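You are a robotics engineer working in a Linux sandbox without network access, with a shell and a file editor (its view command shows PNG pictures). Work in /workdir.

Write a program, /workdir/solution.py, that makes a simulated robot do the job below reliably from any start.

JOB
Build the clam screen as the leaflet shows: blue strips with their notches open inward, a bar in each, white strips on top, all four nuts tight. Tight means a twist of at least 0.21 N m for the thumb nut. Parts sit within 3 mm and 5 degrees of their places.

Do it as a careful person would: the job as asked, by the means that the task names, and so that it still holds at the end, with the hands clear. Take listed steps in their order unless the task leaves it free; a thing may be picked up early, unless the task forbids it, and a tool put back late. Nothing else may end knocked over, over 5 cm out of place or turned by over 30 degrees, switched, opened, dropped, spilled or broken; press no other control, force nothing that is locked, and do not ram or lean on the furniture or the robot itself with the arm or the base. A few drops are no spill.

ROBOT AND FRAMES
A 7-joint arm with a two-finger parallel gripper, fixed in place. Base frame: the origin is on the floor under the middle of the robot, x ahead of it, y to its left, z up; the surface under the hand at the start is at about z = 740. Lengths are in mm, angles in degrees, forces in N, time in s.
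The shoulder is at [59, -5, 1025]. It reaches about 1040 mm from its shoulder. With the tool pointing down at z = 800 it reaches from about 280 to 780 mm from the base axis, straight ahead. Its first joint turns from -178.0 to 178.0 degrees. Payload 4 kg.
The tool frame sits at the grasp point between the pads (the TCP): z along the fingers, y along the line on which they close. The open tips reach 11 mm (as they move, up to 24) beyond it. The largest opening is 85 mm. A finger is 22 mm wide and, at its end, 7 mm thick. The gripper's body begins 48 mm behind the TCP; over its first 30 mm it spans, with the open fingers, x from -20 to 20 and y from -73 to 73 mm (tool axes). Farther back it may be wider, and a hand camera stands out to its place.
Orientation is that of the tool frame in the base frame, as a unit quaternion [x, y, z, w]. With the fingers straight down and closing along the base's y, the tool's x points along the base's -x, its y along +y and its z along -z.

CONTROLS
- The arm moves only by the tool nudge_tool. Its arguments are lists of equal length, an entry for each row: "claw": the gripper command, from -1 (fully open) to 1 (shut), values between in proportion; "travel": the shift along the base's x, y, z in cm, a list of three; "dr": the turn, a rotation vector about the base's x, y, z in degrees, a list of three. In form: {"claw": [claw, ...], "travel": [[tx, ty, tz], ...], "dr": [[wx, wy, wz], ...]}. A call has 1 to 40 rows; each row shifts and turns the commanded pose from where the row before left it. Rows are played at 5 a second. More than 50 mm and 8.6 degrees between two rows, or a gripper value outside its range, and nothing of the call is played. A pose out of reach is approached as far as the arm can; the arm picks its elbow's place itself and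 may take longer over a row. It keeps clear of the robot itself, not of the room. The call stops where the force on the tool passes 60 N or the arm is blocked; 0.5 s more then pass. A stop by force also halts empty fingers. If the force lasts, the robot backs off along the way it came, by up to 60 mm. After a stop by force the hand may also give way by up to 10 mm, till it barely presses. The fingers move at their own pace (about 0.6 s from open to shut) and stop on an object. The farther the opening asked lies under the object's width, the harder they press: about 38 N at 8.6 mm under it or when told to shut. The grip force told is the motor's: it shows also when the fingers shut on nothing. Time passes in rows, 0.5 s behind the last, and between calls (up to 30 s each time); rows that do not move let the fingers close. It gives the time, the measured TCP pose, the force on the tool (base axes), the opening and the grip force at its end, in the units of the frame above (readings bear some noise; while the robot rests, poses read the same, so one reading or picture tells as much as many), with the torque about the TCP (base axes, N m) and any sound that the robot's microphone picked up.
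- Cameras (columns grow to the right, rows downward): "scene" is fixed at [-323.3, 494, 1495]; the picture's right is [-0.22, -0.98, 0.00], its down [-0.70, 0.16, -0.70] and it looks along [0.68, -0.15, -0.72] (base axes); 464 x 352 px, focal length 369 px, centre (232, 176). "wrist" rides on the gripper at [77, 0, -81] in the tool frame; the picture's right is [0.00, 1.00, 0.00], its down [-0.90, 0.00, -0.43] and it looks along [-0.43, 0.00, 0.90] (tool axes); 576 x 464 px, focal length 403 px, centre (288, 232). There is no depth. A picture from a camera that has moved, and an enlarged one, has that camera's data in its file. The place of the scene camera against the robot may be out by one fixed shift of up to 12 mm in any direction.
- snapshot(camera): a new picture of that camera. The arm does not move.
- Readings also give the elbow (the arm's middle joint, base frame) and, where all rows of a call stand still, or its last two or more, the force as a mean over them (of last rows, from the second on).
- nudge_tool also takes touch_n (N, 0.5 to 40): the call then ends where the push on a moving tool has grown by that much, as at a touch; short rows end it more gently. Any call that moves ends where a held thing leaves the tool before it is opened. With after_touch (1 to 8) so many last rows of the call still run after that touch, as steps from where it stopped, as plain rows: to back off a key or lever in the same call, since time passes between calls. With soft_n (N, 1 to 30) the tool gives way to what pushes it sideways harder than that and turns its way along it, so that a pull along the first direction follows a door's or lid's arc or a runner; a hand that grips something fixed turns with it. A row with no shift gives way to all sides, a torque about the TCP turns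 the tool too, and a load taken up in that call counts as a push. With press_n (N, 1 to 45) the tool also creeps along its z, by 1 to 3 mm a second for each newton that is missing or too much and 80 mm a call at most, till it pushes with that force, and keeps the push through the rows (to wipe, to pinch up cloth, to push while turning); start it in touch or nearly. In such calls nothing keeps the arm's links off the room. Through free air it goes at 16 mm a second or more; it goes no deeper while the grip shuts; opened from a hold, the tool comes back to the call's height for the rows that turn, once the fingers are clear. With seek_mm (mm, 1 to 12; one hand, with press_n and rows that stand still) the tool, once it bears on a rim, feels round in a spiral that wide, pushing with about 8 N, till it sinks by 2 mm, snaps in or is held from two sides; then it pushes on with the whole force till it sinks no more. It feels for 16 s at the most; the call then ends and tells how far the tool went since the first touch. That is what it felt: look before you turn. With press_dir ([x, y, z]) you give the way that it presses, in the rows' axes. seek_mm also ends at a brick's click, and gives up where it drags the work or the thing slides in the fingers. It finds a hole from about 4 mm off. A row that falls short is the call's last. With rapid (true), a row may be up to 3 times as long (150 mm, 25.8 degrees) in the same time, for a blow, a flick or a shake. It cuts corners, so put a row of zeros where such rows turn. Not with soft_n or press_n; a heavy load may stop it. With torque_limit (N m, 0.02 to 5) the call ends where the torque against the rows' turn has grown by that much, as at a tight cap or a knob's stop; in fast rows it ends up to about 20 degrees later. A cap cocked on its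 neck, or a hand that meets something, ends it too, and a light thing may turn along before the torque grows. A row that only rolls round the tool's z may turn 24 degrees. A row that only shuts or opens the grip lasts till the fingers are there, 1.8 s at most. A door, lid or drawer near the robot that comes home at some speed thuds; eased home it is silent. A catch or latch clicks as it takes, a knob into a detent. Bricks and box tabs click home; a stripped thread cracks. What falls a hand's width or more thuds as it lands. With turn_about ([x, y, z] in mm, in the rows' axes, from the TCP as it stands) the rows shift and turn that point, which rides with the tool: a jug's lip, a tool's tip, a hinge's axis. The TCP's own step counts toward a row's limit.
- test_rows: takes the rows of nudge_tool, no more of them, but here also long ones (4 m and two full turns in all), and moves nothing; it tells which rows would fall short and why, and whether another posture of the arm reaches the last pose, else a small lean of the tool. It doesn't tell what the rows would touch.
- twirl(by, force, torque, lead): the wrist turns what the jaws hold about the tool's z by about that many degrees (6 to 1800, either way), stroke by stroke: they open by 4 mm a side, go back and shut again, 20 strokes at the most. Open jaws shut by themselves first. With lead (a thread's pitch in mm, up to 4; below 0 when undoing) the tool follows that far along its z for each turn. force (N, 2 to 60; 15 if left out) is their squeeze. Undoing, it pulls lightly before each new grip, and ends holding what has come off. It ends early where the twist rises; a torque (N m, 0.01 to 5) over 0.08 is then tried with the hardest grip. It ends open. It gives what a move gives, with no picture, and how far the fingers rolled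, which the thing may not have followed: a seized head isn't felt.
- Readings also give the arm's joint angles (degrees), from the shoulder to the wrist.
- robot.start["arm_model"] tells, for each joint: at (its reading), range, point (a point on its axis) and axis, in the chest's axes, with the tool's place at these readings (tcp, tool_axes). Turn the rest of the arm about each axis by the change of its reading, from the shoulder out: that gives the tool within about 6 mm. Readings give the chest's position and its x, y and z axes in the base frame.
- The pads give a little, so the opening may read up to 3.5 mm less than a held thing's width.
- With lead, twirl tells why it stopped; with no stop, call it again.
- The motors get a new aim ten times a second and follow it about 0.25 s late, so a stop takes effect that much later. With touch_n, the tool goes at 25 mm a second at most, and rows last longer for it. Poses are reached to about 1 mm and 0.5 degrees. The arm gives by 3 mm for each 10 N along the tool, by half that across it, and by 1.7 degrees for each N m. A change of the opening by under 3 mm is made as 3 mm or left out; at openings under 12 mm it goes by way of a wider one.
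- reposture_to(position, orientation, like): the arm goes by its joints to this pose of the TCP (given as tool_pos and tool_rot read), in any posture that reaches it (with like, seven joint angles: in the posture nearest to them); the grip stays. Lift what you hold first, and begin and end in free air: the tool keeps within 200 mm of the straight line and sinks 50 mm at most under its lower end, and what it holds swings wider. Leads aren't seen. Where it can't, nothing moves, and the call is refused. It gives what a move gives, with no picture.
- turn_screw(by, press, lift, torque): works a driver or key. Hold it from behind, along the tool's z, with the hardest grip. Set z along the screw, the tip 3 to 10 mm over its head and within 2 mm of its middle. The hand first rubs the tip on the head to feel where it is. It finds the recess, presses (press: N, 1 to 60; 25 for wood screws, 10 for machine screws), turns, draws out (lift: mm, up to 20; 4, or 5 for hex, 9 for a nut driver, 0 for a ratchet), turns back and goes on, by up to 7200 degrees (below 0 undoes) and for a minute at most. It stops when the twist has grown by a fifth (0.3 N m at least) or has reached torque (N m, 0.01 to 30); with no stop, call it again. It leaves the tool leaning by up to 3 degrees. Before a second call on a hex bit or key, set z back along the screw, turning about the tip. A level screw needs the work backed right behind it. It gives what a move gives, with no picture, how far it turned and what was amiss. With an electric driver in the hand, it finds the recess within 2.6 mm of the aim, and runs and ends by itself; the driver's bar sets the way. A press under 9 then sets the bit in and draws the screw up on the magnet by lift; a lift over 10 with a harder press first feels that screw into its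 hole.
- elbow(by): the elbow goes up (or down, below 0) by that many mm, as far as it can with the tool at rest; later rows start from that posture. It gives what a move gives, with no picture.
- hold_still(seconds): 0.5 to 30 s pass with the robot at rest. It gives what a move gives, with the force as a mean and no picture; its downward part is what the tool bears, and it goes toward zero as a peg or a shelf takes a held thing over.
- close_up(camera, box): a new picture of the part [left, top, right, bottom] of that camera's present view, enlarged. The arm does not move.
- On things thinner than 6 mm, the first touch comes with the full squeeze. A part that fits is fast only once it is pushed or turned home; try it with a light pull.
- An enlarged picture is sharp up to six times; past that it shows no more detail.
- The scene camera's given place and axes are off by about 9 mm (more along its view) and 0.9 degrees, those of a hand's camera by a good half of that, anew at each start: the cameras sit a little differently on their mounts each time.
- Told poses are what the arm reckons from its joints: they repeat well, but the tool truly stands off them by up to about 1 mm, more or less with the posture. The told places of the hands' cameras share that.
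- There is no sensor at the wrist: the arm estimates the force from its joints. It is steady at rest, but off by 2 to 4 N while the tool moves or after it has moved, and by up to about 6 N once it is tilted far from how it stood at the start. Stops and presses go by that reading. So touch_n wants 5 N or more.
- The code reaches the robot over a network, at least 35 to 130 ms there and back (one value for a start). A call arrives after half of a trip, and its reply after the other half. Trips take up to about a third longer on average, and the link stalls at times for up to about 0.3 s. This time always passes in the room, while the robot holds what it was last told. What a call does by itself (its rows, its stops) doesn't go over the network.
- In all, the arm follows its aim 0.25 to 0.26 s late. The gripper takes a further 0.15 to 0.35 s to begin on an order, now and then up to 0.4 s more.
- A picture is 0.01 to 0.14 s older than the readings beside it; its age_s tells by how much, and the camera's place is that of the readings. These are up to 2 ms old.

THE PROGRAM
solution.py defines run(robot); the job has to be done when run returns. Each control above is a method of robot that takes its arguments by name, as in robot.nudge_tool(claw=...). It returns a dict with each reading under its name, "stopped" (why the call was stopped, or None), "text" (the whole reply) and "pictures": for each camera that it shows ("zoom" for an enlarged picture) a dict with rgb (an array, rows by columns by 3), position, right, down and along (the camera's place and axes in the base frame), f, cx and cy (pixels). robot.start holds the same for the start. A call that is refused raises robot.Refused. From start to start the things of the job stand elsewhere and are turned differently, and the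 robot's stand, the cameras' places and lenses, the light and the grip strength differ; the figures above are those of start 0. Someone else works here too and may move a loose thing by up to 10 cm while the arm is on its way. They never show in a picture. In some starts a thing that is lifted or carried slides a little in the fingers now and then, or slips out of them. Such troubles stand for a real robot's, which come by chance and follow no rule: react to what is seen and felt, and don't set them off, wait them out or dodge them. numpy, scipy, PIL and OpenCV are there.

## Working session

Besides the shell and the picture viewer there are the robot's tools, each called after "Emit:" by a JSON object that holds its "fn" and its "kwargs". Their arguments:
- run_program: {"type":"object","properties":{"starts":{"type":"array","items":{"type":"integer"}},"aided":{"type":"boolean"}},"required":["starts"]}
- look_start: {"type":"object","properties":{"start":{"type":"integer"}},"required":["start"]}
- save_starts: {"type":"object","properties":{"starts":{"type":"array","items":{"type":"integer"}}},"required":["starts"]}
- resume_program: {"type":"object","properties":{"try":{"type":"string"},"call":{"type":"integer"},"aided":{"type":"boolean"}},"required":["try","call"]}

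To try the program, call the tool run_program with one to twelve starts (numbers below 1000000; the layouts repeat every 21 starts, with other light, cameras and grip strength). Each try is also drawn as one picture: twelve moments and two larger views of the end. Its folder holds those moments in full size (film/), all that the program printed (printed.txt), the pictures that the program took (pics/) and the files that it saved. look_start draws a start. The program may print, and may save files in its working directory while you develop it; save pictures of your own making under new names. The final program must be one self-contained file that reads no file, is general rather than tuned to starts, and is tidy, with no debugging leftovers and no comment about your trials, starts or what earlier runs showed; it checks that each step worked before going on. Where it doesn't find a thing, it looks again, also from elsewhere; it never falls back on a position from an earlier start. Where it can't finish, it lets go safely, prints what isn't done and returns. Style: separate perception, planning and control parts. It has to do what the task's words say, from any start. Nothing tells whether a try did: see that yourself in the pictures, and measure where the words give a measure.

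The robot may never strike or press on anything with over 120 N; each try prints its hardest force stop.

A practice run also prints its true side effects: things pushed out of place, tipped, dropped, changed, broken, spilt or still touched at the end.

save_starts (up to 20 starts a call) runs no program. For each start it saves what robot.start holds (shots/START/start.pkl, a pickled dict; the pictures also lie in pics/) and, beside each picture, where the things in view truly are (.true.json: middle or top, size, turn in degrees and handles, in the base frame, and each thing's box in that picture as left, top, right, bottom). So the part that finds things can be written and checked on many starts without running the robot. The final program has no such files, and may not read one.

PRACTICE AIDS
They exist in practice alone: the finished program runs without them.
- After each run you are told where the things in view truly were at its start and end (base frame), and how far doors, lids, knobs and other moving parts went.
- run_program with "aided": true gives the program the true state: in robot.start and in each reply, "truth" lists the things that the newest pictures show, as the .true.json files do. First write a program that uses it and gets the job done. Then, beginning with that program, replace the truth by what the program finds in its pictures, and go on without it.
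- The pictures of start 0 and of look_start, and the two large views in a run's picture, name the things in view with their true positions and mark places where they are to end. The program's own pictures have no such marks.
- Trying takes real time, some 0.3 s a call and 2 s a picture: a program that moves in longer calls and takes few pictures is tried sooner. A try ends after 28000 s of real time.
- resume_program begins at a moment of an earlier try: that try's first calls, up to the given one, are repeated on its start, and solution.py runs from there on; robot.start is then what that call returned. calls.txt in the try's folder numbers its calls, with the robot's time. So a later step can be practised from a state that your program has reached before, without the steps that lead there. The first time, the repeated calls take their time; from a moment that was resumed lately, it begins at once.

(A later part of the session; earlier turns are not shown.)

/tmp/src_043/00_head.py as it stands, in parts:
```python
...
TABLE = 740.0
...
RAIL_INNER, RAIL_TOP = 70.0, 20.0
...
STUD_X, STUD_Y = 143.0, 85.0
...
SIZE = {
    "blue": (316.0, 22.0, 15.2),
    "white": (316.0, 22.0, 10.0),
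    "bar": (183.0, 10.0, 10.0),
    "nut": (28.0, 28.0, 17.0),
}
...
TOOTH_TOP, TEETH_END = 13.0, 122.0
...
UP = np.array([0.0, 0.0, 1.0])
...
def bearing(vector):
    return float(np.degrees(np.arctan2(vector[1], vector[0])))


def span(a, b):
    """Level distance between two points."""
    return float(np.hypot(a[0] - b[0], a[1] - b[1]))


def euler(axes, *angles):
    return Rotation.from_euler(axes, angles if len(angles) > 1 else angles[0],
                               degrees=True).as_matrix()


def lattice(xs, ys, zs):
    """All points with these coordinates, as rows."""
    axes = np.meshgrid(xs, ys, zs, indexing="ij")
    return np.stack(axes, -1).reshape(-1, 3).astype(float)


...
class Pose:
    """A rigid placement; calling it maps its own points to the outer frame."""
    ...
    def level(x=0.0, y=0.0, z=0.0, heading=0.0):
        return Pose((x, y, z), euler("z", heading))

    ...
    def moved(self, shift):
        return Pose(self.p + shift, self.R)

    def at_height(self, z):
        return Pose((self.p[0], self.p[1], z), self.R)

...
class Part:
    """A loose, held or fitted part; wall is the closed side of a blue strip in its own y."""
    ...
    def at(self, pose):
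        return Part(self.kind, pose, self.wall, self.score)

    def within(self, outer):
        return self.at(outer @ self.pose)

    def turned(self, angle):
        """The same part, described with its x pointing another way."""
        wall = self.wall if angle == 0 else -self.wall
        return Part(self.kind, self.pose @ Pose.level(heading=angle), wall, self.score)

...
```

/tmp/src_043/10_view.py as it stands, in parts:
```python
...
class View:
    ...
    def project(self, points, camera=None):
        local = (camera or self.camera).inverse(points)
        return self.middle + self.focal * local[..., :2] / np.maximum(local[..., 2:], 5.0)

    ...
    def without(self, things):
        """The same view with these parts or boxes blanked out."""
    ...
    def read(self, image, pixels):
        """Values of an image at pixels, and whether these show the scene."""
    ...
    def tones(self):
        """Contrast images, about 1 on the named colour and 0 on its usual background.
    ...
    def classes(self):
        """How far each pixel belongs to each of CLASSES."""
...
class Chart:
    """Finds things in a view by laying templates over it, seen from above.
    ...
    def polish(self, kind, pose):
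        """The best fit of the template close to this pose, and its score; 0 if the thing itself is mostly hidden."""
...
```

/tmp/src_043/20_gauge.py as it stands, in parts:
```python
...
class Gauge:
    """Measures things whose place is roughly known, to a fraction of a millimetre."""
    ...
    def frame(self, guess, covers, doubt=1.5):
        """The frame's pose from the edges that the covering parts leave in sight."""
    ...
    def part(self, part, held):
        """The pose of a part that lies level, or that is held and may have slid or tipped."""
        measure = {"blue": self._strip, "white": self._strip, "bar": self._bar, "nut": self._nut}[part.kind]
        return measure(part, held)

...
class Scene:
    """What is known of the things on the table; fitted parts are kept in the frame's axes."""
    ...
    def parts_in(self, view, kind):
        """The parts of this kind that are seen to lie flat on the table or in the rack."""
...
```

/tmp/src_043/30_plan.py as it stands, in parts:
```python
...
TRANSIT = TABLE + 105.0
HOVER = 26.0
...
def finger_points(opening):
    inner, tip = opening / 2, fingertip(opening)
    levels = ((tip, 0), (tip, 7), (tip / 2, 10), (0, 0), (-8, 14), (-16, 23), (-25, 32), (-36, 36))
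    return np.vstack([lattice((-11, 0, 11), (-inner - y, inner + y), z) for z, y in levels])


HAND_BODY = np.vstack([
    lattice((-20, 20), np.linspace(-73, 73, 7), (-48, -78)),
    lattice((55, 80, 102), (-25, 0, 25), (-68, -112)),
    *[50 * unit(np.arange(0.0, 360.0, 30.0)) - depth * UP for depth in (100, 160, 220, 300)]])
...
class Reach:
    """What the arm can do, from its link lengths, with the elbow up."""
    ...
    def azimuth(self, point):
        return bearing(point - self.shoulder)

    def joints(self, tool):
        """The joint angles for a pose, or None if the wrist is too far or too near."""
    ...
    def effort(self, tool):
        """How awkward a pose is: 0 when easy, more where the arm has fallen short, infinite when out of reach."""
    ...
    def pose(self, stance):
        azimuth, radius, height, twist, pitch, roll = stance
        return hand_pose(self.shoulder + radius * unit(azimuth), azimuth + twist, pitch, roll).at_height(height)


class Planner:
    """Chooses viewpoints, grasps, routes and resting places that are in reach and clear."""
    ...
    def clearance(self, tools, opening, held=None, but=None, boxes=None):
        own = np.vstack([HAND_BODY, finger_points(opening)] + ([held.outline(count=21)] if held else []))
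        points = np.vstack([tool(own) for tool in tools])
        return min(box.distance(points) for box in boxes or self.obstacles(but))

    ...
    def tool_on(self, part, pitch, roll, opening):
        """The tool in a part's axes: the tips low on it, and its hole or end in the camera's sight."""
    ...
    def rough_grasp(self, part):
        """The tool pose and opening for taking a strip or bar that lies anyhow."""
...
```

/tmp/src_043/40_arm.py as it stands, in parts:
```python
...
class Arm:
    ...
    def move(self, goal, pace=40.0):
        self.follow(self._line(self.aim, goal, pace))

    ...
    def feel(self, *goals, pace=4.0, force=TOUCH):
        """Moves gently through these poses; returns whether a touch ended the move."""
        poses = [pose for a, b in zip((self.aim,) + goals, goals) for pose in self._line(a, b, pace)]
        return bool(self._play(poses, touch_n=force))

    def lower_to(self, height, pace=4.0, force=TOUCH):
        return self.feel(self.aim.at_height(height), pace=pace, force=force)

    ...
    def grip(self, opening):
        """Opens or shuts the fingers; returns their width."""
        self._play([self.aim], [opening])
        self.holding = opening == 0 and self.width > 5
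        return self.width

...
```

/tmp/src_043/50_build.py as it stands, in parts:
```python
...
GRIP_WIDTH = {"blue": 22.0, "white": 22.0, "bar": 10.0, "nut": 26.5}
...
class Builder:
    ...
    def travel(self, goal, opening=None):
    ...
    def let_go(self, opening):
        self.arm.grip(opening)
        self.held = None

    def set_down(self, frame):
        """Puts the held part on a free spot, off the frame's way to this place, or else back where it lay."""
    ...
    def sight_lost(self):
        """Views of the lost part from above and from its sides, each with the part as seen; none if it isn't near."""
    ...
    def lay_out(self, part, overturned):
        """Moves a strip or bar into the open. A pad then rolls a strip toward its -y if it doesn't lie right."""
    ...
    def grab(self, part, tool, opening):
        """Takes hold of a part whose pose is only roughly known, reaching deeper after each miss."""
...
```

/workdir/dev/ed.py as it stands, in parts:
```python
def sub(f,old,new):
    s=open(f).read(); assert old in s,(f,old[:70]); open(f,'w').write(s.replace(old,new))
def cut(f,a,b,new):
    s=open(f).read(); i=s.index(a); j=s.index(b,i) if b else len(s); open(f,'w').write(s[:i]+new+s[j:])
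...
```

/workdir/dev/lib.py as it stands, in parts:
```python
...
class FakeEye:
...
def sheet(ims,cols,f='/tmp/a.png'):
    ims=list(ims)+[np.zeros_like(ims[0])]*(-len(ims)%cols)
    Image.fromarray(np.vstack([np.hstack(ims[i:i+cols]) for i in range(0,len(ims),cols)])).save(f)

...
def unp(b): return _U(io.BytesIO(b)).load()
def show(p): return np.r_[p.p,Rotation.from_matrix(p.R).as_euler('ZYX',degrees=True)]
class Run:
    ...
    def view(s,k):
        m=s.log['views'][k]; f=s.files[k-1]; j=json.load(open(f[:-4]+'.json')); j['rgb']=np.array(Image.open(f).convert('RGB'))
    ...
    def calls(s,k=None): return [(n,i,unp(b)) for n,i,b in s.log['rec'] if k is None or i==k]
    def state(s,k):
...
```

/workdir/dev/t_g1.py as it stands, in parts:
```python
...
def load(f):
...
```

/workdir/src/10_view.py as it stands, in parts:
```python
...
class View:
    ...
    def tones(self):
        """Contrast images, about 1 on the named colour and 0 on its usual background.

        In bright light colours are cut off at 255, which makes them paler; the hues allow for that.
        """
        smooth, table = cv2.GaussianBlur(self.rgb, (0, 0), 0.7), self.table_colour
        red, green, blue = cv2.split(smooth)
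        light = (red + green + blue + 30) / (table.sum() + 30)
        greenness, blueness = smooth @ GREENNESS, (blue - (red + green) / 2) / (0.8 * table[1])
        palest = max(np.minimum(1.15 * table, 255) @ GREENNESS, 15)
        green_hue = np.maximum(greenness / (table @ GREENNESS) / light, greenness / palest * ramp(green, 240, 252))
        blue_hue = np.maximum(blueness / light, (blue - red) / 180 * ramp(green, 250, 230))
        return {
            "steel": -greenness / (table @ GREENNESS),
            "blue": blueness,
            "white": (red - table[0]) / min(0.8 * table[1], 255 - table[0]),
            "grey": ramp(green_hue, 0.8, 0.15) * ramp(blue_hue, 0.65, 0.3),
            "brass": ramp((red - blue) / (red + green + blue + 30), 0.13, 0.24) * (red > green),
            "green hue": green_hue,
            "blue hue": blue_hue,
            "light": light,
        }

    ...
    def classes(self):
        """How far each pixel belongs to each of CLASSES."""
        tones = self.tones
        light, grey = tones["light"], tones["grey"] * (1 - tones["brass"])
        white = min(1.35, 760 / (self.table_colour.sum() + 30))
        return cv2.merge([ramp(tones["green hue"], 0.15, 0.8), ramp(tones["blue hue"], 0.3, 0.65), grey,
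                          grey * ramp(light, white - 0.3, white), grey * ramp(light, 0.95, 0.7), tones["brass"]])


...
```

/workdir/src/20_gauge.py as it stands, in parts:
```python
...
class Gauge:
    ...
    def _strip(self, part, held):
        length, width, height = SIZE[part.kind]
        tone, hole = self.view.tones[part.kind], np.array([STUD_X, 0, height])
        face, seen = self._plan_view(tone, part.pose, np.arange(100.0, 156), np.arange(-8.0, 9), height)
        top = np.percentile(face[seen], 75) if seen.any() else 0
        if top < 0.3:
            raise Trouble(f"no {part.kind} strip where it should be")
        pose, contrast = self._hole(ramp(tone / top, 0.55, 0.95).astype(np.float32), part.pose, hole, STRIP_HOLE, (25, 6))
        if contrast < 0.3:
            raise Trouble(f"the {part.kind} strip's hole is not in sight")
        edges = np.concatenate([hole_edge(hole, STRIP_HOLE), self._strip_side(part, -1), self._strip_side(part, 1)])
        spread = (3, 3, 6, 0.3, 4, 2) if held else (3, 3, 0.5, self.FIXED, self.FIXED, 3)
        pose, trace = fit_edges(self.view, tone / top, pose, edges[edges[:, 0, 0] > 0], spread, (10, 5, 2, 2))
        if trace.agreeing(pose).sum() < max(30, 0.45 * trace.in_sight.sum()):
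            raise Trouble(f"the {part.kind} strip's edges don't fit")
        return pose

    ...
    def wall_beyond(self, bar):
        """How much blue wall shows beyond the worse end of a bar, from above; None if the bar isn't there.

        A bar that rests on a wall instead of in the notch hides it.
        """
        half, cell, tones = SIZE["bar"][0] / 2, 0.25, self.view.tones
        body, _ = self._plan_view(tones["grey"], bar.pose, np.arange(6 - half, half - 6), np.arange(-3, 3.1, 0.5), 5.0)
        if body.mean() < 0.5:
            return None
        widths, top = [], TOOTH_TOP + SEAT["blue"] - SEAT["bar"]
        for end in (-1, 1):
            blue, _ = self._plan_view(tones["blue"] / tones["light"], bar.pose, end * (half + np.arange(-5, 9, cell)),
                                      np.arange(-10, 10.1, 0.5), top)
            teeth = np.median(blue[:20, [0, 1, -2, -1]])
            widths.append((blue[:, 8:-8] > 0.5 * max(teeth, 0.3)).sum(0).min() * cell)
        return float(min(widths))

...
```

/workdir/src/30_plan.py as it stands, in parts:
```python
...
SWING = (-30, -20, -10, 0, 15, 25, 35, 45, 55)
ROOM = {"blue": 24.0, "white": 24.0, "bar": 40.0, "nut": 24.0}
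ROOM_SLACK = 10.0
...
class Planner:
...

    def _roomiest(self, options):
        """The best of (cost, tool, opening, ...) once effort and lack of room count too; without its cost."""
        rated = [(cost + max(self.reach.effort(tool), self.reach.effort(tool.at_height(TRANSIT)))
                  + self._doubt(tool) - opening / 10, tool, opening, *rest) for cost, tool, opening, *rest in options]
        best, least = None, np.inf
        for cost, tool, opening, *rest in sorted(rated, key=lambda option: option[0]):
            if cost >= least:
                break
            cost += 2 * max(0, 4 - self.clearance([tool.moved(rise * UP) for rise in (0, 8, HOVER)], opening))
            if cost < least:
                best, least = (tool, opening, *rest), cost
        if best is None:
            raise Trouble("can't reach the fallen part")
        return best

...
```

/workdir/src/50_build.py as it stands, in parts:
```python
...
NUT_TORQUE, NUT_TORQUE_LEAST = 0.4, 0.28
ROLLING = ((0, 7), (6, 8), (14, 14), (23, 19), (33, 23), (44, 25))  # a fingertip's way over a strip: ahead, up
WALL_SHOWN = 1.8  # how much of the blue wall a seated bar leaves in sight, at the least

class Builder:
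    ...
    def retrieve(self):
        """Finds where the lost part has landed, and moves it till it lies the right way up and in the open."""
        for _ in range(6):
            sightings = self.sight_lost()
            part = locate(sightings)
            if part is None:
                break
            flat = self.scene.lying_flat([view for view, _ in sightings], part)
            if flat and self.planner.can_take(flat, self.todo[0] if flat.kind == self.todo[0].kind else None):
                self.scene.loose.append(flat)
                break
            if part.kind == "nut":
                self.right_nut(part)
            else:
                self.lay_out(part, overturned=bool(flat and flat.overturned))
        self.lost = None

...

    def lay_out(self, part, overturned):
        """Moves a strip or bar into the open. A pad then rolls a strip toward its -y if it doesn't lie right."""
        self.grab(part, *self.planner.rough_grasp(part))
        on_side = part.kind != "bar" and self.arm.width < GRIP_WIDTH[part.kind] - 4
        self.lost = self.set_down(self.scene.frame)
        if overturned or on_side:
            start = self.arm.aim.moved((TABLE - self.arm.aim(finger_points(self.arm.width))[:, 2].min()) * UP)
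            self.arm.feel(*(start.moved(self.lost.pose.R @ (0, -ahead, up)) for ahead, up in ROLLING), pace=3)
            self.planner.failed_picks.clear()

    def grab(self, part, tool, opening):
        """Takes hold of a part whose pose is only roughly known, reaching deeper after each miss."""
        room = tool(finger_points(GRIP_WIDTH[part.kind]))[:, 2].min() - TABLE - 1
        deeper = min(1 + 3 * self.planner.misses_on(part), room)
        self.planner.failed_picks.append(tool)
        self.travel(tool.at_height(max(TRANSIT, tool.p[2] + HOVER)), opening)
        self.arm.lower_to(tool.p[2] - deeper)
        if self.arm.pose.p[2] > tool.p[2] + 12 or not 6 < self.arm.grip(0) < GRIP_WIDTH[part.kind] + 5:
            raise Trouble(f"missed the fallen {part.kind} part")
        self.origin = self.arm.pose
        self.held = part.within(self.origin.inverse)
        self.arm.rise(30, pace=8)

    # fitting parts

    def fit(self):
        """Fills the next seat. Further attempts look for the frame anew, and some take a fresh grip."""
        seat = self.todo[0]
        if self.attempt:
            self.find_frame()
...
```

View /tmp/a.png

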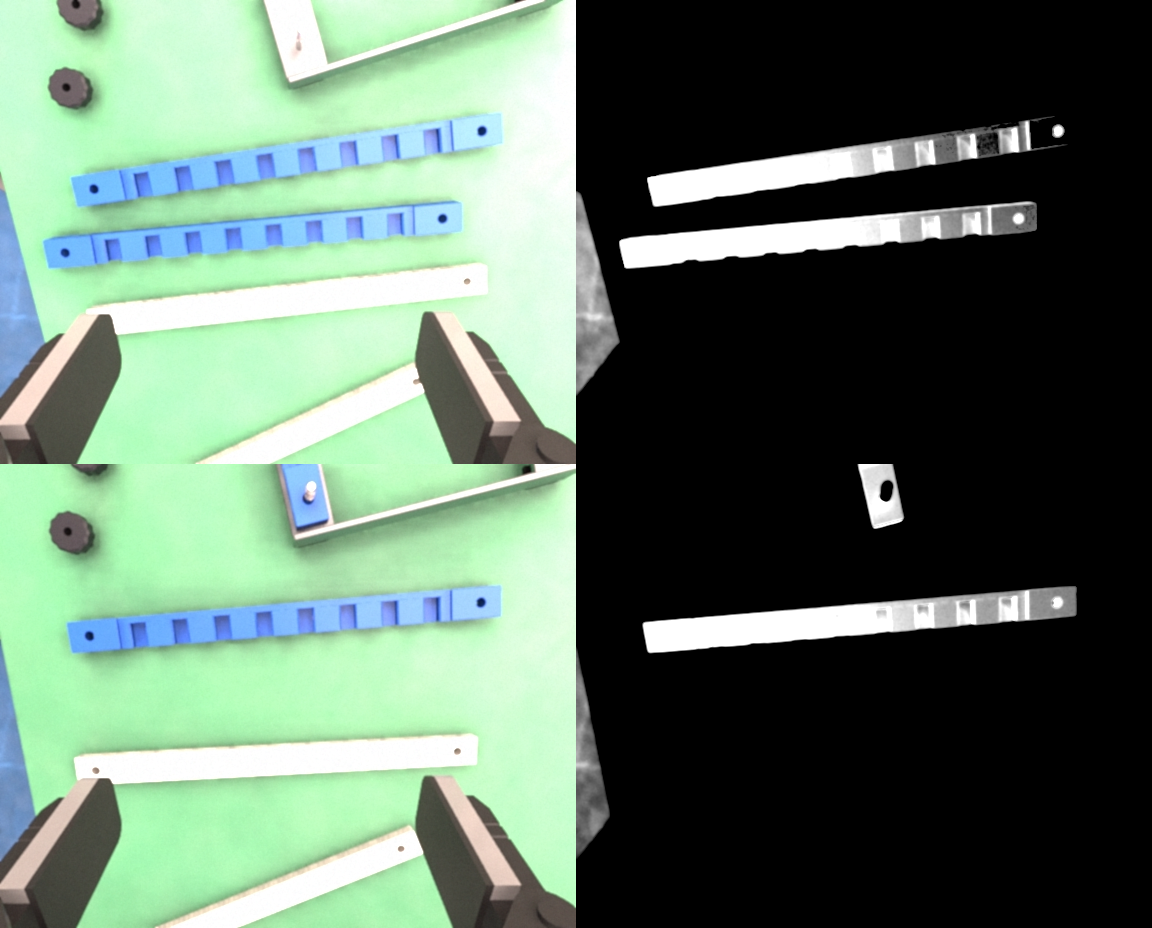

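```bash
cd /workdir && cat > /tmp/q.py <<'E'
exec(open('/workdir/dev/lib.py').read())
r=Run('043_start5003'); v=r.view(18)
for x,y in ((80,195),(200,175),(290,162),(370,150),(412,143),(465,130),(495,135),(10,280),(15,330),(540,250),(560,100),(300,300),(305,65),(400,47)):
    print((x,y),v.rgb[y-1:y+2,x-1:x+2].mean((0,1)).round(),{k:round(float(t[y,x]),2) for k,t in v.tones.items() if k in('blue','blue hue','light','green hue')})
E
python /tmp/q.py; cat dev/t_gain.py; ls runs | tr '\n' ' ' | cut -c1-3000 | tail -c 1500
```

```text
(80, 195) [115. 191. 254.] {'blue': 0.5, 'green hue': 0.13, 'blue hue': 0.77, 'light': 0.87}
(200, 175) [128. 198. 254.] {'blue': 0.45, 'green hue': 0.15, 'blue hue': 0.7, 'light': 0.89}
(290, 162) [150. 214. 255.] {'blue': 0.36, 'green hue': 0.21, 'blue hue': 0.58, 'light': 0.95}
(370, 150) [175. 230. 255.] {'blue': 0.26, 'green hue': 0.27, 'blue hue': 0.43, 'light': 1.01}
(412, 143) [182. 234. 255.] {'blue': 0.23, 'green hue': 0.28, 'blue hue': 0.32, 'light': 1.03}
(465, 130) [188. 240. 255.] {'blue': 0.2, 'green hue': 0.32, 'blue hue': 0.19, 'light': 1.04}
(495, 135) [190. 240. 254.] {'blue': 0.19, 'green hue': 0.31, 'blue hue': 0.18, 'light': 1.05}
(10, 280) [123. 165. 223.] {'blue': 0.39, 'green hue': -0.0, 'blue hue': 0.56, 'light': 0.79}
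(15, 330) [127. 166. 219.] {'blue': 0.36, 'green hue': -0.0, 'blue hue': 0.51, 'light': 0.79}
(540, 250) [230. 255. 236.] {'blue': -0.03, 'green hue': 0.83, 'blue hue': 0.0, 'light': 1.1}
(560, 100) [254. 255. 255.] {'blue': 0.0, 'green hue': 0.04, 'blue hue': 0.0, 'light': 1.16}
(300, 300) [254. 254. 254.] {'blue': 0.0, 'green hue': 0.0, 'blue hue': 0.0, 'light': 1.16}
(305, 65) [253. 254. 253.] {'blue': -0.0, 'green hue': 0.03, 'blue hue': 0.0, 'light': 1.16}
(400, 47) [187. 202. 186.] {'blue': -0.04, 'green hue': 0.31, 'blue hue': -0.01, 'light': 0.87}
# t_gain.py runs levels : replay perception with the pictures scaled so that the table's green has this level
exec(open('/workdir/dev/lib.py').read())
import multiprocessing as mp, collections, warnings; warnings.simplefilter('ignore'); cv2.setNumThreads(1)
def gained(r,k,g,eye=None):
    v=r.view(k); v.rgb=np.minimum(np.rint(v.rgb*g),255).astype(np.float32); v.eye.table_colour=np.minimum(v.eye.table_colour*g,255).astype(np.float32)
    if eye is not None: v.eye.nominal,v.eye.mount,v.eye.offset=eye.nominal,eye.mount,eye.offset
    return v
def job(a):
    name,level=a; r=Run(name); G=np.median([r.view(k).table_colour[1] for k in range(1,12)]); g=level/G if level else 1
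    out=[]; last=r.view(max(r.log['views'])).eye
    if 'S' in MODE:
        views=[gained(r,k,g,last) for k in range(1,12)]; sc=Scene(); ref=unp(r.log['check'][0][2])['scene']
        ok=sc.note_fixtures(views)
        if ok:
            for v in views: sc.note_parts(v)
            out.append(f"frame{span(sc.frame.p,ref['frame'].p):.0f} leaf{span(sc.leaflet.p,ref['leaflet'].p):.0f} bare{sc.bare.sum()} "+' '.join(f"{k}{len(sc.of_kind(k))}({min([p.score for p in sc.of_kind(k)],default=0):.2f})" for k in SIZE))
        else: out.append('NO FIXTURES')
    if 'G' in MODE:
        bad=collections.defaultdict(list); err=collections.defaultdict(list)
        for n,i,(a,k) in r.calls():
            if not hasattr(Gauge,n) or n=='notching': continue
            try: base=getattr(Gauge(r.view(i)),n)(*a,**k)
            except Trouble: continue
            key=n if n!='part' else a[0].kind+'H'*k.get('held')
            try: new=getattr(Gauge(gained(r,i,g)),n)(*a,**k)
            except Trouble as e: bad[key].append(i); continue
            if isinstance(base,Pose):
                pts=lattice((-143,143),(-85,85),0) if n=='frame' else lattice((-143,143),0,0) if a[0].kind in('blue','white') else lattice((-90,90),0,0) if a[0].kind=='bar' else np.zeros((1,3))
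                err[key].append((np.linalg.norm((new(pts)-base(pts))[:,:2],axis=1).max(),i))
            elif base is None: continue
            elif new is None: bad[key].append(i)
            else: err[key].append((abs(new-base),i))
        out.append(' '.join(f"{k}:{max(e)[0]:.1f}"+(f"@{max(e)[1]}" if max(e)[0]>1 else '') for k,e in err.items())+(' BAD '+str({k:(len(v),v[:2]) for k,v in bad.items()}) if bad else ''))
    return f"{name} L{level} "+' | '.join(out)
if __name__=='__main__':
    MODE=sys.argv[1]
    names=[d.split('/')[-1] for p in sys.argv[2].split(',') for d in sorted(glob.glob(f'/workdir/runs/{p}*'))]
    for l in mp.Pool(4).imap(job,[(n,int(l)) for l in sys.argv[3].split(',') for n in names]): print(l,flush=True)
002_start0 004_start0 005_start0 006_start0 007_start100 007_start101 008_start100 008_start101 009_start105 009_start106 009_start107 009_start108 009_start109 009_start110 009_start111 009_start112 009_start113 009_start114 010_start115 010_start116 010_start117 010_start118 010_start119 010_start120 010_start121 010_start122 010_start123 010_start124 011_start0 011_start6 012_start0 012_start15 012_start19 012_start7 013_start0 013_start15 013_start19 013_start7 014_start0 015_start0 016_start0 016_start7 017_start22 017_start23 017_start27 017_start34 018_start44 018_start46 018_start48 018_start49 019_start22 020_start48 021_start48 022_start46 022_start50 022_start59 022_start69 023_start22 024_start22 025_start48 025_start59 026_start48 026_start59 027_start48 027_start59 028_start48 028_start59 029_start210 029_start234 029_start257 029_start282 029_start304 029_start326 030_start325 030_start348 030_start371 030_start393 030_start415 030_start437 030_start459 030_start481 031_start130 031_start131 031_start133 032_start130 032_start131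 032_start134 032_start135 033_start134 035_start134 035_start3014 035_start3019 035_start3022 035_start3029 036_start134 036_start136 036_start137 036_start138 039_start4211 039_start4226 040_start105 040_start134 040_start136 040_start138 042_start134 042_start136 043_start11 043_start136 043_start3015 043_start3035 043_start4212 043_start4217 043_start4233 043_start5003 
```

```bash
cd /workdir && cat > /tmp/q.py <<'E'
exec(open('/workdir/dev/lib.py').read())
import warnings; warnings.simplefilter('ignore')
D=[]
names=[d.split('/')[-1] for d in sorted(glob.glob('/workdir/runs/0*')) if d.split('/')[-1][:3]>='009']
seen=set()
for name in names:
    st=name.split('start')[1]
    if st in seen: continue
    try: r=Run(name); calls=r.calls()
    except Exception as e: continue
    seen.add(st); cnt={}
    for n,i,(a,k) in calls:
        try:
            if n=='wall_side': kind,pose='blue',a[0]
            elif n=='strip_lift': kind,pose=a[0].kind,a[0].pose
            elif n=='wall_beyond': kind,pose='bar',a[0].pose
            elif n=='part' and not k.get('held') : kind,pose=a[0].kind,getattr(Gauge(r.view(i)),n)(*a,**k)
            elif n=='frame' and not a[1][1:] : kind,pose='rail',a[0]
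            else: continue
            cnt[kind]=cnt.get(kind,0)+1
            if cnt[kind]>6: continue
            v=r.view(i)
            if kind=='rail': v=v.without(a[1])
            P={'blue':lattice([-153,-130,-93,-62,-31,0,31,62,93,130,153],(-3,0,3),14),'white':lattice(np.arange(-130,131,20),(-4,4),10),'bar':lattice(np.arange(-60,61,20),0,10),'nut':lattice((-7,7),(-7,7),17),'rail':lattice(np.arange(-120,121,30),(-85,85),20)}[kind]
            c,s=v.read(cv2.GaussianBlur(v.rgb,(0,0),1.0),v.project(pose(P)))
            for x in c[s]: D.append((st,i,kind,x,v.table_colour))
        except Exception as e: pass
pickle.dump(D,open('/tmp/cols.pkl','wb')); print(len(seen),len(D))
E
python /tmp/q.py
cat > /tmp/q2.py <<'E'
import pickle,numpy as np
np.set_printoptions(suppress=True,linewidth=200,precision=2)
D=pickle.load(open('/tmp/cols.pkl','rb')); S=np.array([d[0] for d in D]); K=np.array([d[2] for d in D]); C=np.array([d[3] for d in D]); T=np.array([d[4] for d in D])
ramp=lambda v,a,b: np.clip((v-a)/(b-a),0,1)
R,G,B=C.T; light=(C.sum(1)+30)/(T.sum(1)+30); bl=(B-(R+G)/2)/(0.8*T[:,1])
B2=np.maximum(B,(R+2.6*(G-R))*ramp(B,235,250)*ramp(G,254,246)); bl2=(B2-(R+G)/2)/(0.8*T[:,1])
F={'now':np.maximum(bl/light,(B-R)/180*ramp(G,250,230)),'min1':bl2/np.minimum(light,1),'tone':bl,'tone2':bl2}
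for f,x in F.items():
    print(f)
    for k in ('blue','white','rail','bar','nut'):
        m=K==k; per={s:np.percentile(x[m&(S==s)],5 if k=='blue' else 90) for s in set(S[m])}
        o=sorted(per,key=per.get,reverse=k!='blue')[:6]
        print('  ',k,' '.join(f'{s}:{per[s]:.2f}' for s in o))
m=(K=='blue')&(B<240); print(np.percentile(((B-R)/(G-R))[m],[5,50,95]))
E
python /tmp/q2.py
```

```text
50 12256
now
   blue 5003:0.42 6:0.50 59:0.57 138:0.59 4233:0.63 136:0.65
   white 4212:0.09 348:0.07 210:0.06 4217:0.04 371:0.04 257:0.03
   rail 22:1.10 23:1.06 27:1.02 34:0.94 48:0.91 136:0.72
   bar 348:0.13 4212:0.13 371:0.12 257:0.12 11:0.11 4217:0.09
   nut 4212:0.19 348:0.17 371:0.16 135:0.16 257:0.14 11:0.14
min1
   blue 5003:0.48 136:0.56 3035:0.63 59:0.63 138:0.69 11:0.72
   white 4212:0.15 348:0.10 371:0.07 210:0.07 282:0.06 4217:0.06
   rail 22:1.10 23:1.10 27:1.02 48:1.00 34:0.96 136:0.65
   bar 4212:0.20 348:0.15 371:0.12 257:0.12 11:0.11 4217:0.09
   nut 4212:0.19 348:0.17 371:0.16 135:0.16 257:0.14 11:0.14
tone
   blue 5003:0.25 136:0.53 48:0.58 3035:0.63 59:0.63 138:0.69
   white 4212:0.15 348:0.10 371:0.07 210:0.07 4217:0.06 257:0.06
   rail 23:1.10 22:1.09 27:1.00 48:0.99 34:0.96 136:0.57
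   bar 4212:0.20 348:0.14 371:0.11 257:0.11 4217:0.09 11:0.09
   nut 4212:0.07 348:0.07 371:0.06 257:0.06 11:0.06 6:0.05
tone2
   blue 5003:0.47 136:0.56 48:0.58 3035:0.63 59:0.63 138:0.69
   white 4212:0.15 348:0.10 371:0.07 210:0.07 282:0.06 4217:0.06
   rail 23:1.10 22:1.09 27:1.00 48:0.99 34:0.96 136:0.65
   bar 4212:0.20 348:0.14 371:0.11 257:0.11 4217:0.09 11:0.09
   nut 4212:0.07 348:0.07 371:0.06 257:0.06 11:0.06 6:0.05
[2.96 3.23 3.76]
```

```bash
cd /workdir && cat dev/ed.py && (time python dev/t_gain.py S 043,039,030_start325,022_start59,011_start6,030_start348 0) > /tmp/before.txt 2>&1; python - <<'E'
exec(open('/workdir/dev/ed.py').read())
sub(V,'''        blue_hue = np.maximum(blueness / light, (blue - red) / 180 * ramp(green, 250, 230))
''','''        blue_hue = np.maximum(blueness / np.minimum(light, 1.1),
                              (green - red) / 80 * ramp(blue, 235, 250) * ramp(green, 254, 246))
''')
sub(G,'if top < 0.3:','if top < 0.15:')
sub(G,'0.5 * max(teeth, 0.3)','0.5 * max(teeth, 0.2)')
E
python dev/t_gain.py S 043,039,030_start325,022_start59,011_start6,030_start348 0 > /tmp/after.txt 2>&1; cat /tmp/before.txt /tmp/after.txt | cut -c1-150
```

```text
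def sub(f,old,new):
    s=open(f).read(); assert old in s,(f,old[:70]); open(f,'w').write(s.replace(old,new))
def cut(f,a,b,new):
    s=open(f).read(); i=s.index(a); j=s.index(b,i) if b else len(s); open(f,'w').write(s[:i]+new+s[j:])
H,V,G,P,A,B=['/workdir/src/'+n+'.py' for n in ('00_head','10_view','20_gauge','30_plan','40_arm','50_build')]
T='/workdir/dev/tail.py'
043_start11 L0 frame7 leaf0 bare5817 blue2(0.97) white2(0.94) bar8(0.88) nut4(0.96)
043_start136 L0 frame4 leaf0 bare5866 blue2(0.93) white2(0.96) bar8(0.88) nut4(0.94)
043_start3015 L0 frame2 leaf0 bare5834 blue2(0.99) white2(0.95) bar8(0.93) nut4(0.91)
043_start3035 L0 frame7 leaf0 bare5862 blue2(0.99) white2(0.94) bar8(0.92) nut4(0.96)
043_start4212 L0 frame3 leaf0 bare5798 blue2(0.97) white2(0.95) bar8(0.94) nut4(0.91)
043_start4217 L0 frame1 leaf0 bare5531 blue2(0.97) white2(0.95) bar8(0.90) nut4(0.95)
043_start4233 L0 frame2 leaf0 bare5819 blue2(0.99) white2(0.96) bar8(0.92) nut4(0.91)
043_start5003 L0 frame1 leaf0 bare5796 blue2(0.85) white2(0.97) bar8(0.90) nut4(0.93)
multiprocessing.pool.RemoteTraceback: 
"""
Traceback (most recent call last):
  File "/workdir/dev/t_gain.py", line 9, in job
    name,level=a; r=Run(name); G=np.median([r.view(k).table_colour[1] for k in range(1,12)]); g=level/G if level else 1
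                    ~~~^^^^^^
  File "<string>", line 46, in __init__
FileNotFoundError: [Errno 2] No such file or directory: '/workdir/runs/039_start4211/log.pkl'
"""

The above exception was the direct cause of the following exception:

Traceback (most recent call last):
  File "/workdir/dev/t_gain.py", line 38, in <module>
    for l in mp.Pool(4).imap(job,[(n,int(l)) for l in sys.argv[3].split(',') for n in names]): print(l,flush=True)
             ~~~~~~~~~~~~~~~^^^^^^^^^^^^^^^^^^^^^^^^^^^^^^^^^^^^^^^^^^^^^^^^^^^^^^^^^^^^^^^^^
FileNotFoundError: [Errno 2] No such file or directory: '/workdir/runs/039_start4211/log.pkl'

real	2m2.083s
user	3m56.481s
sys	0m3.495s
043_start11 L0 frame7 leaf0 bare5817 blue2(0.97) white2(0.94) bar8(0.88) nut4(0.96)
043_start136 L0 frame4 leaf0 bare5866 blue2(0.93) white2(0.96) bar8(0.88) nut4(0.94)
043_start3015 L0 frame2 leaf0 bare5834 blue2(0.99) white2(0.95) bar8(0.93) nut4(0.91)
043_start3035 L0 frame7 leaf0 bare5862 blue2(0.94) white2(0.94) bar8(0.92) nut4(0.96)
043_start4212 L0 frame3 leaf0 bare5798 blue2(0.97) white2(0.95) bar8(0.94) nut4(0.91)
043_start4217 L0 frame1 leaf0 bare5531 blue2(0.97) white2(0.95) bar8(0.90) nut4(0.95)
043_start4233 L0 frame2 leaf0 bare5819 blue2(0.99) white2(0.96) bar8(0.92) nut4(0.91)
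043_start5003 L0 frame1 leaf0 bare5796 blue2(0.95) white2(0.97) bar8(0.90) nut4(0.93)
multiprocessing.pool.RemoteTraceback: 
"""
Traceback (most recent call last):
  File "/workdir/dev/t_gain.py", line 9, in job
    name,level=a; r=Run(name); G=np.median([r.view(k).table_colour[1] for k in range(1,12)]); g=level/G if level else 1
                    ~~~^^^^^^
  File "<string>", line 46, in __init__
FileNotFoundError: [Errno 2] No such file or directory: '/workdir/runs/039_start4211/log.pkl'
"""

The above exception was the direct cause of the following exception:

Traceback (most recent call last):
  File "/workdir/dev/t_gain.py", line 38, in <module>
    for l in mp.Pool(4).imap(job,[(n,int(l)) for l in sys.argv[3].split(',') for n in names]): print(l,flush=True)
             ~~~~~~~~~~~~~~~^^^^^^^^^^^^^^^^^^^^^^^^^^^^^^^^^^^^^^^^^^^^^^^^^^^^^^^^^^^^^^^^^
FileNotFoundError: [Errno 2] No such file or directory: '/workdir/runs/039_start4211/log.pkl'
```

```bash
cd /workdir && python - <<'E'
exec(open('/workdir/dev/ed.py').read())
sub(V,'ramp(tones["blue hue"], 0.3, 0.65)','ramp(tones["blue hue"], 0.3, 0.55)')
E
cat > /tmp/q.py <<'E'
exec(open('/workdir/dev/lib.py').read())
import warnings; warnings.simplefilter('ignore')
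for name in ['043_start5003','043_start136','043_start3035','043_start4212','043_start4233','022_start59','011_start6','030_start348','036_start138']:
    try: r=Run(name); calls=r.calls()
    except Exception as e: print(name,e); continue
    out=[]
    for n,i,(a,k) in calls:
        if n=='wall_side' and len(out)<4: out.append(round(Chart(r.view(i)).polish('blue',a[0])[0],2))
    print(name,out)
E
python /tmp/q.py; python dev/t_gain.py SG 043_start5003,043_start3035,043_start4212,043_start136 0,290 2>&1 | cut -c1-330
```

```text
043_start5003 [1.0, 0.98]
043_start136 [0.96, 0.6]
043_start3035 [0.98, 0.98]
043_start4212 [0.97, 0.97, 0.94]
043_start4233 [0.98, 0.98]
022_start59 [0.98, 0.98]
011_start6 [0.96, 0.92]
030_start348 [0.96, 0.94, 0.93]
036_start138 [0.96, 0.98, 0.68, 0.72]
043_start5003 L0 frame1 leaf0 bare5796 blue2(0.96) white2(0.97) bar8(0.90) nut4(0.93) | wall_side:0.0 blue:0.0 blueH:0.0 frame:0.0 strip_lift:0.0 bar:0.0 barH:0.0 wall_beyond:0.0 white:0.0 whiteH:0.0 nut:0.0 nutH:0.0
043_start3035 L0 frame7 leaf0 bare5862 blue2(0.99) white2(0.94) bar8(0.92) nut4(0.96) | wall_side:0.0 blue:0.0 blueH:0.0 frame:0.0 strip_lift:0.0 bar:0.0 barH:0.0 wall_beyond:0.0 white:0.0 whiteH:0.0 nut:0.0 nutH:0.0
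043_start4212 L0 frame3 leaf0 bare5798 blue2(0.97) white2(0.95) bar8(0.94) nut4(0.91) | wall_side:0.0 frame:0.0 blue:0.0 blueH:0.0 strip_lift:0.0 bar:0.0 barH:0.0 wall_beyond:0.0 white:0.0 whiteH:0.0 nut:0.0 nutH:0.0
043_start136 L0 frame4 leaf0 bare5866 blue2(0.93) white2(0.96) bar8(0.88) nut4(0.94) | wall_side:0.0 blue:0.0 blueH:0.0 frame:0.0 strip_lift:0.0 bar:0.0 barH:0.0 wall_beyond:0.0 white:0.0 whiteH:0.0 nut:0.0 nutH:0.0
043_start5003 L290 frame1 leaf5 bare3571 blue2(0.98) white2(0.78) bar6(0.71) nut4(0.92) | wall_side:0.0 blue:0.1 blueH:0.6 frame:0.4 strip_lift:1.6@40 bar:1.0 barH:3.8@47 wall_beyond:0.5 white:0.1 whiteH:4.3@87 nut:0.1 nutH:0.1
043_start3035 L290 frame5 leaf2 bare5465 blue2(0.80) white2(0.96) bar8(0.87) nut4(0.93) | wall_side:0.0 blue:0.1 blueH:0.5 frame:0.3 strip_lift:1.5@24 bar:0.2 barH:1.1@33 wall_beyond:0.8 white:0.0 whiteH:0.8 nut:0.0 nutH:0.0 BAD {'barH': (1, [49])}
043_start4212 L290 frame2 leaf0 bare5873 blue2(1.00) white2(0.95) bar8(0.88) nut4(0.91) | wall_side:0.0 frame:0.4 blue:0.3 blueH:0.4 strip_lift:1.1@26 bar:0.2 barH:1.2@35 wall_beyond:0.5 white:0.0 whiteH:0.7 nut:0.0 nutH:0.0
043_start136 L290 frame3 leaf1 bare5935 blue2(0.93) white2(0.92) bar7(0.91) nut4(0.93) | wall_side:0.0 blue:0.5 blueH:0.4 frame:0.2 strip_lift:0.9 bar:0.4 barH:2.0@52 wall_beyond:0.8 white:0.1 whiteH:5.8@75 nut:0.1 nutH:0.0 BAD {'strip_lift': (1, [29])}
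```

```bash
cd /workdir && cat > /tmp/q.py <<'E'
exec(open('/workdir/dev/lib.py').read())
import warnings; warnings.simplefilter('ignore')
r=Run('043_start136'); ims=[]
for n,i,(a,k) in r.calls():
    if n=='wall_side':
        sc=Scene(); sc.__dict__.update(r.state(i)['scene']); v=r.view(i); print(i,show(a[0]),Chart(v,sc.inset).polish('blue',a[0])[0],[(round(p.score,2),p.pose.p) for p in sc.parts_in(v,'blue')])
        ims+= [v.rgb.astype(np.uint8), (v.classes[...,[2,0,1]]*255).astype(np.uint8)]
sheet(ims,2)
E
python /tmp/q.py
```

```text
18 [499.43 196.03 740.    47.25   0.     0.  ] 0.9593771701363265 [(0.96, array([499.27, 195.85, 740.  ])), (0.92, array([510.44, 135.36, 740.  ]))]
24 [510.65 134.61 740.    47.5    0.     0.  ] 0.9296704171124905 [(0.93, array([510.95, 135.7 , 740.  ]))]
```

View /tmp/a.png

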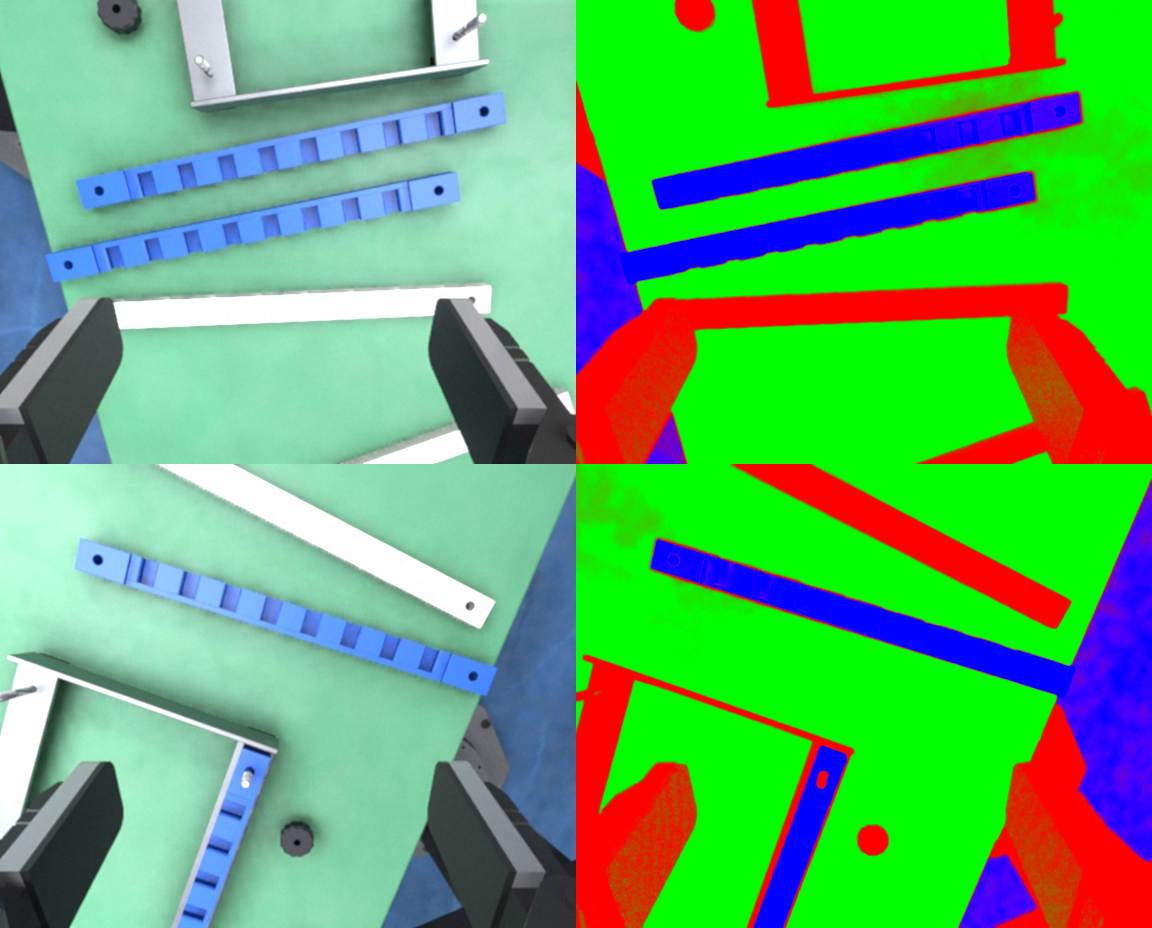

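```bash
cd /workdir && python - <<'E'
exec(open('/workdir/dev/ed.py').read())
sub(P,'''    def _roomiest(self, options):''','''    def tipping_pose(self, held):
        """The tool's pose that leans the held strip on one edge across the rails; None if there is no room.

        Only there can the hand lean far enough for the strip to sink onto its side when it is let go.
        """
        rise = TOOTH_TOP * len(self.scene.fitted)
        rails = self.scene.frame @ Pose((0, 0, RAIL_TOP + rise / 2), euler("x", bearing((2 * STUD_Y, rise))))
        leaning = Pose(R=euler("x", TIPPING)) @ Pose((0, SIZE[held.kind][1] / 2, 0))
        tools = [rails @ Pose.level(x, y, 0, heading) @ leaning @ held.turned(turn).pose.inverse
                 for x, y, heading, turn in itertools.product((0, -31, 31), (0, -35, 35), (90, 270), (0, 180))]
        rated = [(max(map(self.reach.effort, (tool, tool.at_height(TRANSIT))))
                  - min(self.clearance([tool], TIPPING_OPENING), 25) / 10, tool)
                 for tool in tools if self.clearance([tool.moved(8 * UP)], TIPPING_OPENING, held) > 5]
        cost, tool = min(rated, key=lambda option: option[0], default=(np.inf, None))
        return tool if cost < np.inf else None

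    def _roomiest(self, options):''')
sub(P,'''ROOM = {''','''TIPPING, TIPPING_OPENING = 58.0, 48.0
ROOM = {''')
cut(B,'    def lay_out(self','    def grab(self','''    def lay_out(self, part, overturned):
        """Moves a strip or bar into the open; a strip that doesn't lie right gets a quarter turn."""
        self.grab(part, *self.planner.rough_grasp(part))
        on_side = part.kind != "bar" and self.arm.width < GRIP_WIDTH[part.kind] - 4
        if overturned and not on_side and (tool := self.planner.tipping_pose(self.held)):
            self.tip_on_rails(tool)
        else:
            self.lost = self.set_down(self.scene.frame)
            if on_side:
                self.push_over(self.lost)
        if overturned or on_side:
            self.planner.failed_picks.clear()

    def tip_on_rails(self, tool):
        self.travel(tool.moved(HOVER * UP))
        self.arm.lower_to(tool.p[2] - 3, pace=3)
        strip = self.held.within(tool)
        self.let_go(TIPPING_OPENING)
        self.lost = strip.at(Pose.level(*strip.pose.p[:2], TABLE, strip.pose.heading))
        self.arm.move(self.arm.aim @ Pose((0, 0, -45)), pace=8)

    def push_over(self, strip):
        """Pushes a strip that stands on its side between the fingers toward its -y, by its upper edge."""
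        tips = self.arm.aim(finger_points(self.arm.width))[:, 2].min()
        self.arm.rise(TABLE + SIZE[strip.kind][1] - 5 - tips, pace=8)
        self.arm.grip(60)
        self.arm.feel(self.arm.aim.moved(strip.pose.R @ (0, -42, -3)), pace=4)

''')
cut(B,'ROLLING = ','WALL_SHOWN','')
sub(B,'''        for _ in range(6):
            sightings = self.sight_lost()''','''        for _ in range(8):
            sightings = self.sight_lost()''')
E
cat > /tmp/q.py <<'E'
exec(open('/workdir/dev/lib.py').read())
import warnings; warnings.simplefilter('ignore')
done=set()
for d in sorted(glob.glob('/workdir/runs/0*'))[::-1]:
    name=d.split('/')[-1]; lay=int(name.split('start')[1])%21
    if lay in done or name[:3] in('040','042'): continue
    try:
        r=Run(name); cs=[unp(b) for n,c,b in r.log['check'] if n=='seat_strip'][:2]; assert len(cs)==2
    except Exception as e: continue
    done.add(lay); out=[]
    for st in cs:
        sc=Scene(); sc.__dict__.update(st['scene']); re=Reach.__new__(Reach); re.shortfalls=[]; re.__dict__.update(st['reach']); pl=Planner(sc,FakeEye(),re)
        for pitch,off in ((0,0),(14,20),(-14,-44)):
            hold=pl.tool_on(Part('blue',Pose((0,0,TABLE))),pitch,0,40); hold=hold.moved((off-hold.p[0],0,0))
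            t=pl.tipping_pose(Part('blue',hold.inverse))
            out.append('None' if t is None else f"e{re.effort(t):.1f}c{pl.clearance([t],48):.0f}z{t(np.vstack([HAND_BODY,finger_points(48)]))[:,2].min()-TABLE:.0f}")
            if pitch==0 and t is not None: q=re.joints(t)
    print(lay,name,' '.join(out),q.round())
E
python /tmp/q.py
```

```text
5 043_start5003 e1.3c28z6 e2.0c33z2 e0.9c11z2 e1.2c28z11 e1.8c33z10 e2.2c23z11 [29. 78.  0. 42. 49. 95. 35.]
12 043_start4233 e0.9c28z6 e1.6c33z2 e0.4c24z2 e0.8c28z11 e1.5c33z10 e0.3c23z7 [11. 67.  0. 71. 39. 89. 55.]
17 043_start4217 e1.4c28z6 e2.0c33z2 e1.8c24z2 e1.3c28z11 e1.8c33z10 e2.3c23z11 [ 67.  77.   0.  45. -49.  93. -36.]
11 043_start3035 e1.3c28z6 e2.1c33z2 e0.8c24z2 e1.2c28z11 e1.9c33z10 e0.9c23z7 [ 76.  71.   0.  61. -47.  88. -45.]
10 043_start136 e1.2c28z6 e1.7c35z2 e0.7c24z2 e1.1c28z11 e1.8c33z10 e0.6c23z7 [ 76.  67.   0.  71. -44.  86. -52.]
9 032_start135 None None None None None None [ 76.  67.   0.  71. -44.  86. -52.]
4 032_start130 e1.3c28z6 e1.9c33z2 e1.0c24z2 e1.2c28z11 e1.7c33z10 e1.1c23z7 [ 72.  78.   0.  44. -47.  96. -37.]
7 031_start133 e0.7c28z6 e0.9c35z2 e0.3c24z2 e0.6c28z11 e1.2c33z10 e0.3c23z7 [ 48.  65.   0.  77. -35.  88. -60.]
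19 030_start481 None None None None None None [ 48.  65.   0.  77. -35.  88. -60.]
18 030_start459 e0.8c28z6 e1.1c35z2 e0.3c24z2 e0.7c28z11 e1.3c33z10 e0.3c23z7 [ 39.  67.   0.  73. -37.  89. -57.]
16 030_start415 e1.2c28z6 e1.9c33z2 e0.7c24z2 e1.1c28z11 e1.7c33z10 e0.7c23z7 [ 78.  71.   0.  62. -44.  90. -47.]
15 030_start393 e1.3c28z6 e2.1c33z2 e0.8c24z2 e1.2c28z11 e1.9c33z10 e0.8c23z7 [16. 70.  0. 64. 47. 87. 47.]
14 030_start371 e0.9c28z6 e1.5c33z2 e0.5c24z2 e0.8c28z11 e1.3c33z10 e1.2c23z7 [ 86.  72.   0.  58. -39.  96. -50.]
3 029_start234 e1.0c28z6 e1.5c33z2 e0.6c24z2 e0.9c28z11 e1.6c33z10 e0.6c23z7 [ 77.  67.   0.  71. -42.  87. -54.]
0 029_start210 e1.3c28z6 e2.1c33z2 e0.8c24z2 e1.2c28z11 e1.9c33z10 e0.7c23z7 [ 71.  69.   0.  65. -46.  87. -48.]
6 028_start48 e1.2c28z6 e1.8c33z2 e1.1c24z2 e1.1c28z11 e1.6c33z10 e1.1c23z7 [14. 79.  0. 39. 46. 99. 36.]
1 024_start22 e1.3c28z6 e2.0c33z2 e0.9c11z2 e1.2c28z11 e1.9c33z10 e0.9c10z10 [ 65.  75.   0.  50. -48.  92. -39.]
8 022_start50 e1.2c28z6 e1.8c33z2 e1.1c24z2 e1.1c28z11 e1.6c33z10 e1.1c23z7 [ 80.  80.   0.  37. -46. 100. -36.]
2 018_start44 e1.2c28z6 e1.9c33z2 e0.6c11z2 e1.1c28z11 e1.7c33z10 e0.5c9z10 [ 78.  70.   0.  64. -44.  89. -48.]
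13 017_start34 e1.1c15z6 e1.9c17z2 e2.1c24z2 e0.9c14z14 e1.7c19z12 e1.9c23z11 [ 37.  63.   0.  83. -41.  82. -59.]
```

```bash
cd /workdir && cat > /tmp/q2.py <<'E'
exec(open('/workdir/dev/lib.py').read())
import warnings; warnings.simplefilter('ignore')
for name in ('032_start135','030_start481'):
    r=Run(name); st=[unp(b) for n,c,b in r.log['check'] if n=='seat_strip'][0]
    sc=Scene(); sc.__dict__.update(st['scene']); re=Reach.__new__(Reach); re.shortfalls=[]; re.__dict__.update(st['reach']); pl=Planner(sc,FakeEye(),re)
    hold=pl.tool_on(Part('blue',Pose((0,0,TABLE))),0,0,40); hold=hold.moved((-hold.p[0],0,0)); held=Part('blue',hold.inverse)
    print(show(sc.frame),re.azimuth(sc.frame.p),span(sc.frame.p,re.shoulder))
    for heading in (70,90,110,250,270,290):
      for turn in (0,):
        t=sc.frame@Pose((0,0,20))@Pose.level(0,0,0,heading)@Pose(R=euler('x',58))@Pose((0,11,0))@held.turned(turn).pose.inverse
        q=re.joints(t); print(heading,turn,q if q is None else q.round(),round(pl.clearance([t.moved(8*UP)],48,held),1),round(pl.clearance([t.moved(8*UP)],48),1))
E
python /tmp/q2.py
```

```text
[438.59 386.5  740.    50.65   0.     0.  ] 45.592203759681965 541.0310797024866
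70 0 None 8.0 14.2
90 0 None 8.0 31.2
110 0 None 8.0 14.2
250 0 [  60.   57.    0.  136. -153.   70.   83.] 8.0 14.2
270 0 None 8.0 34.8
290 0 [ 23.  56.   0. 131. 136.  63.  96.] 8.0 14.2
[351.03 458.63 740.    44.23   0.     0.  ] 57.59903991591347 543.3153412619467
70 0 None 8.0 14.2
90 0 None 8.0 30.8
110 0 None 8.0 14.2
250 0 [  84.   56.    0.  124. -121.   58.   90.] 8.0 14.2
270 0 [  71.   57.    0.  136. -156.   70.   84.] 8.0 18.2
290 0 [ 51.  58.   0. 138. 168.  74.  94.] 8.0 14.2
```

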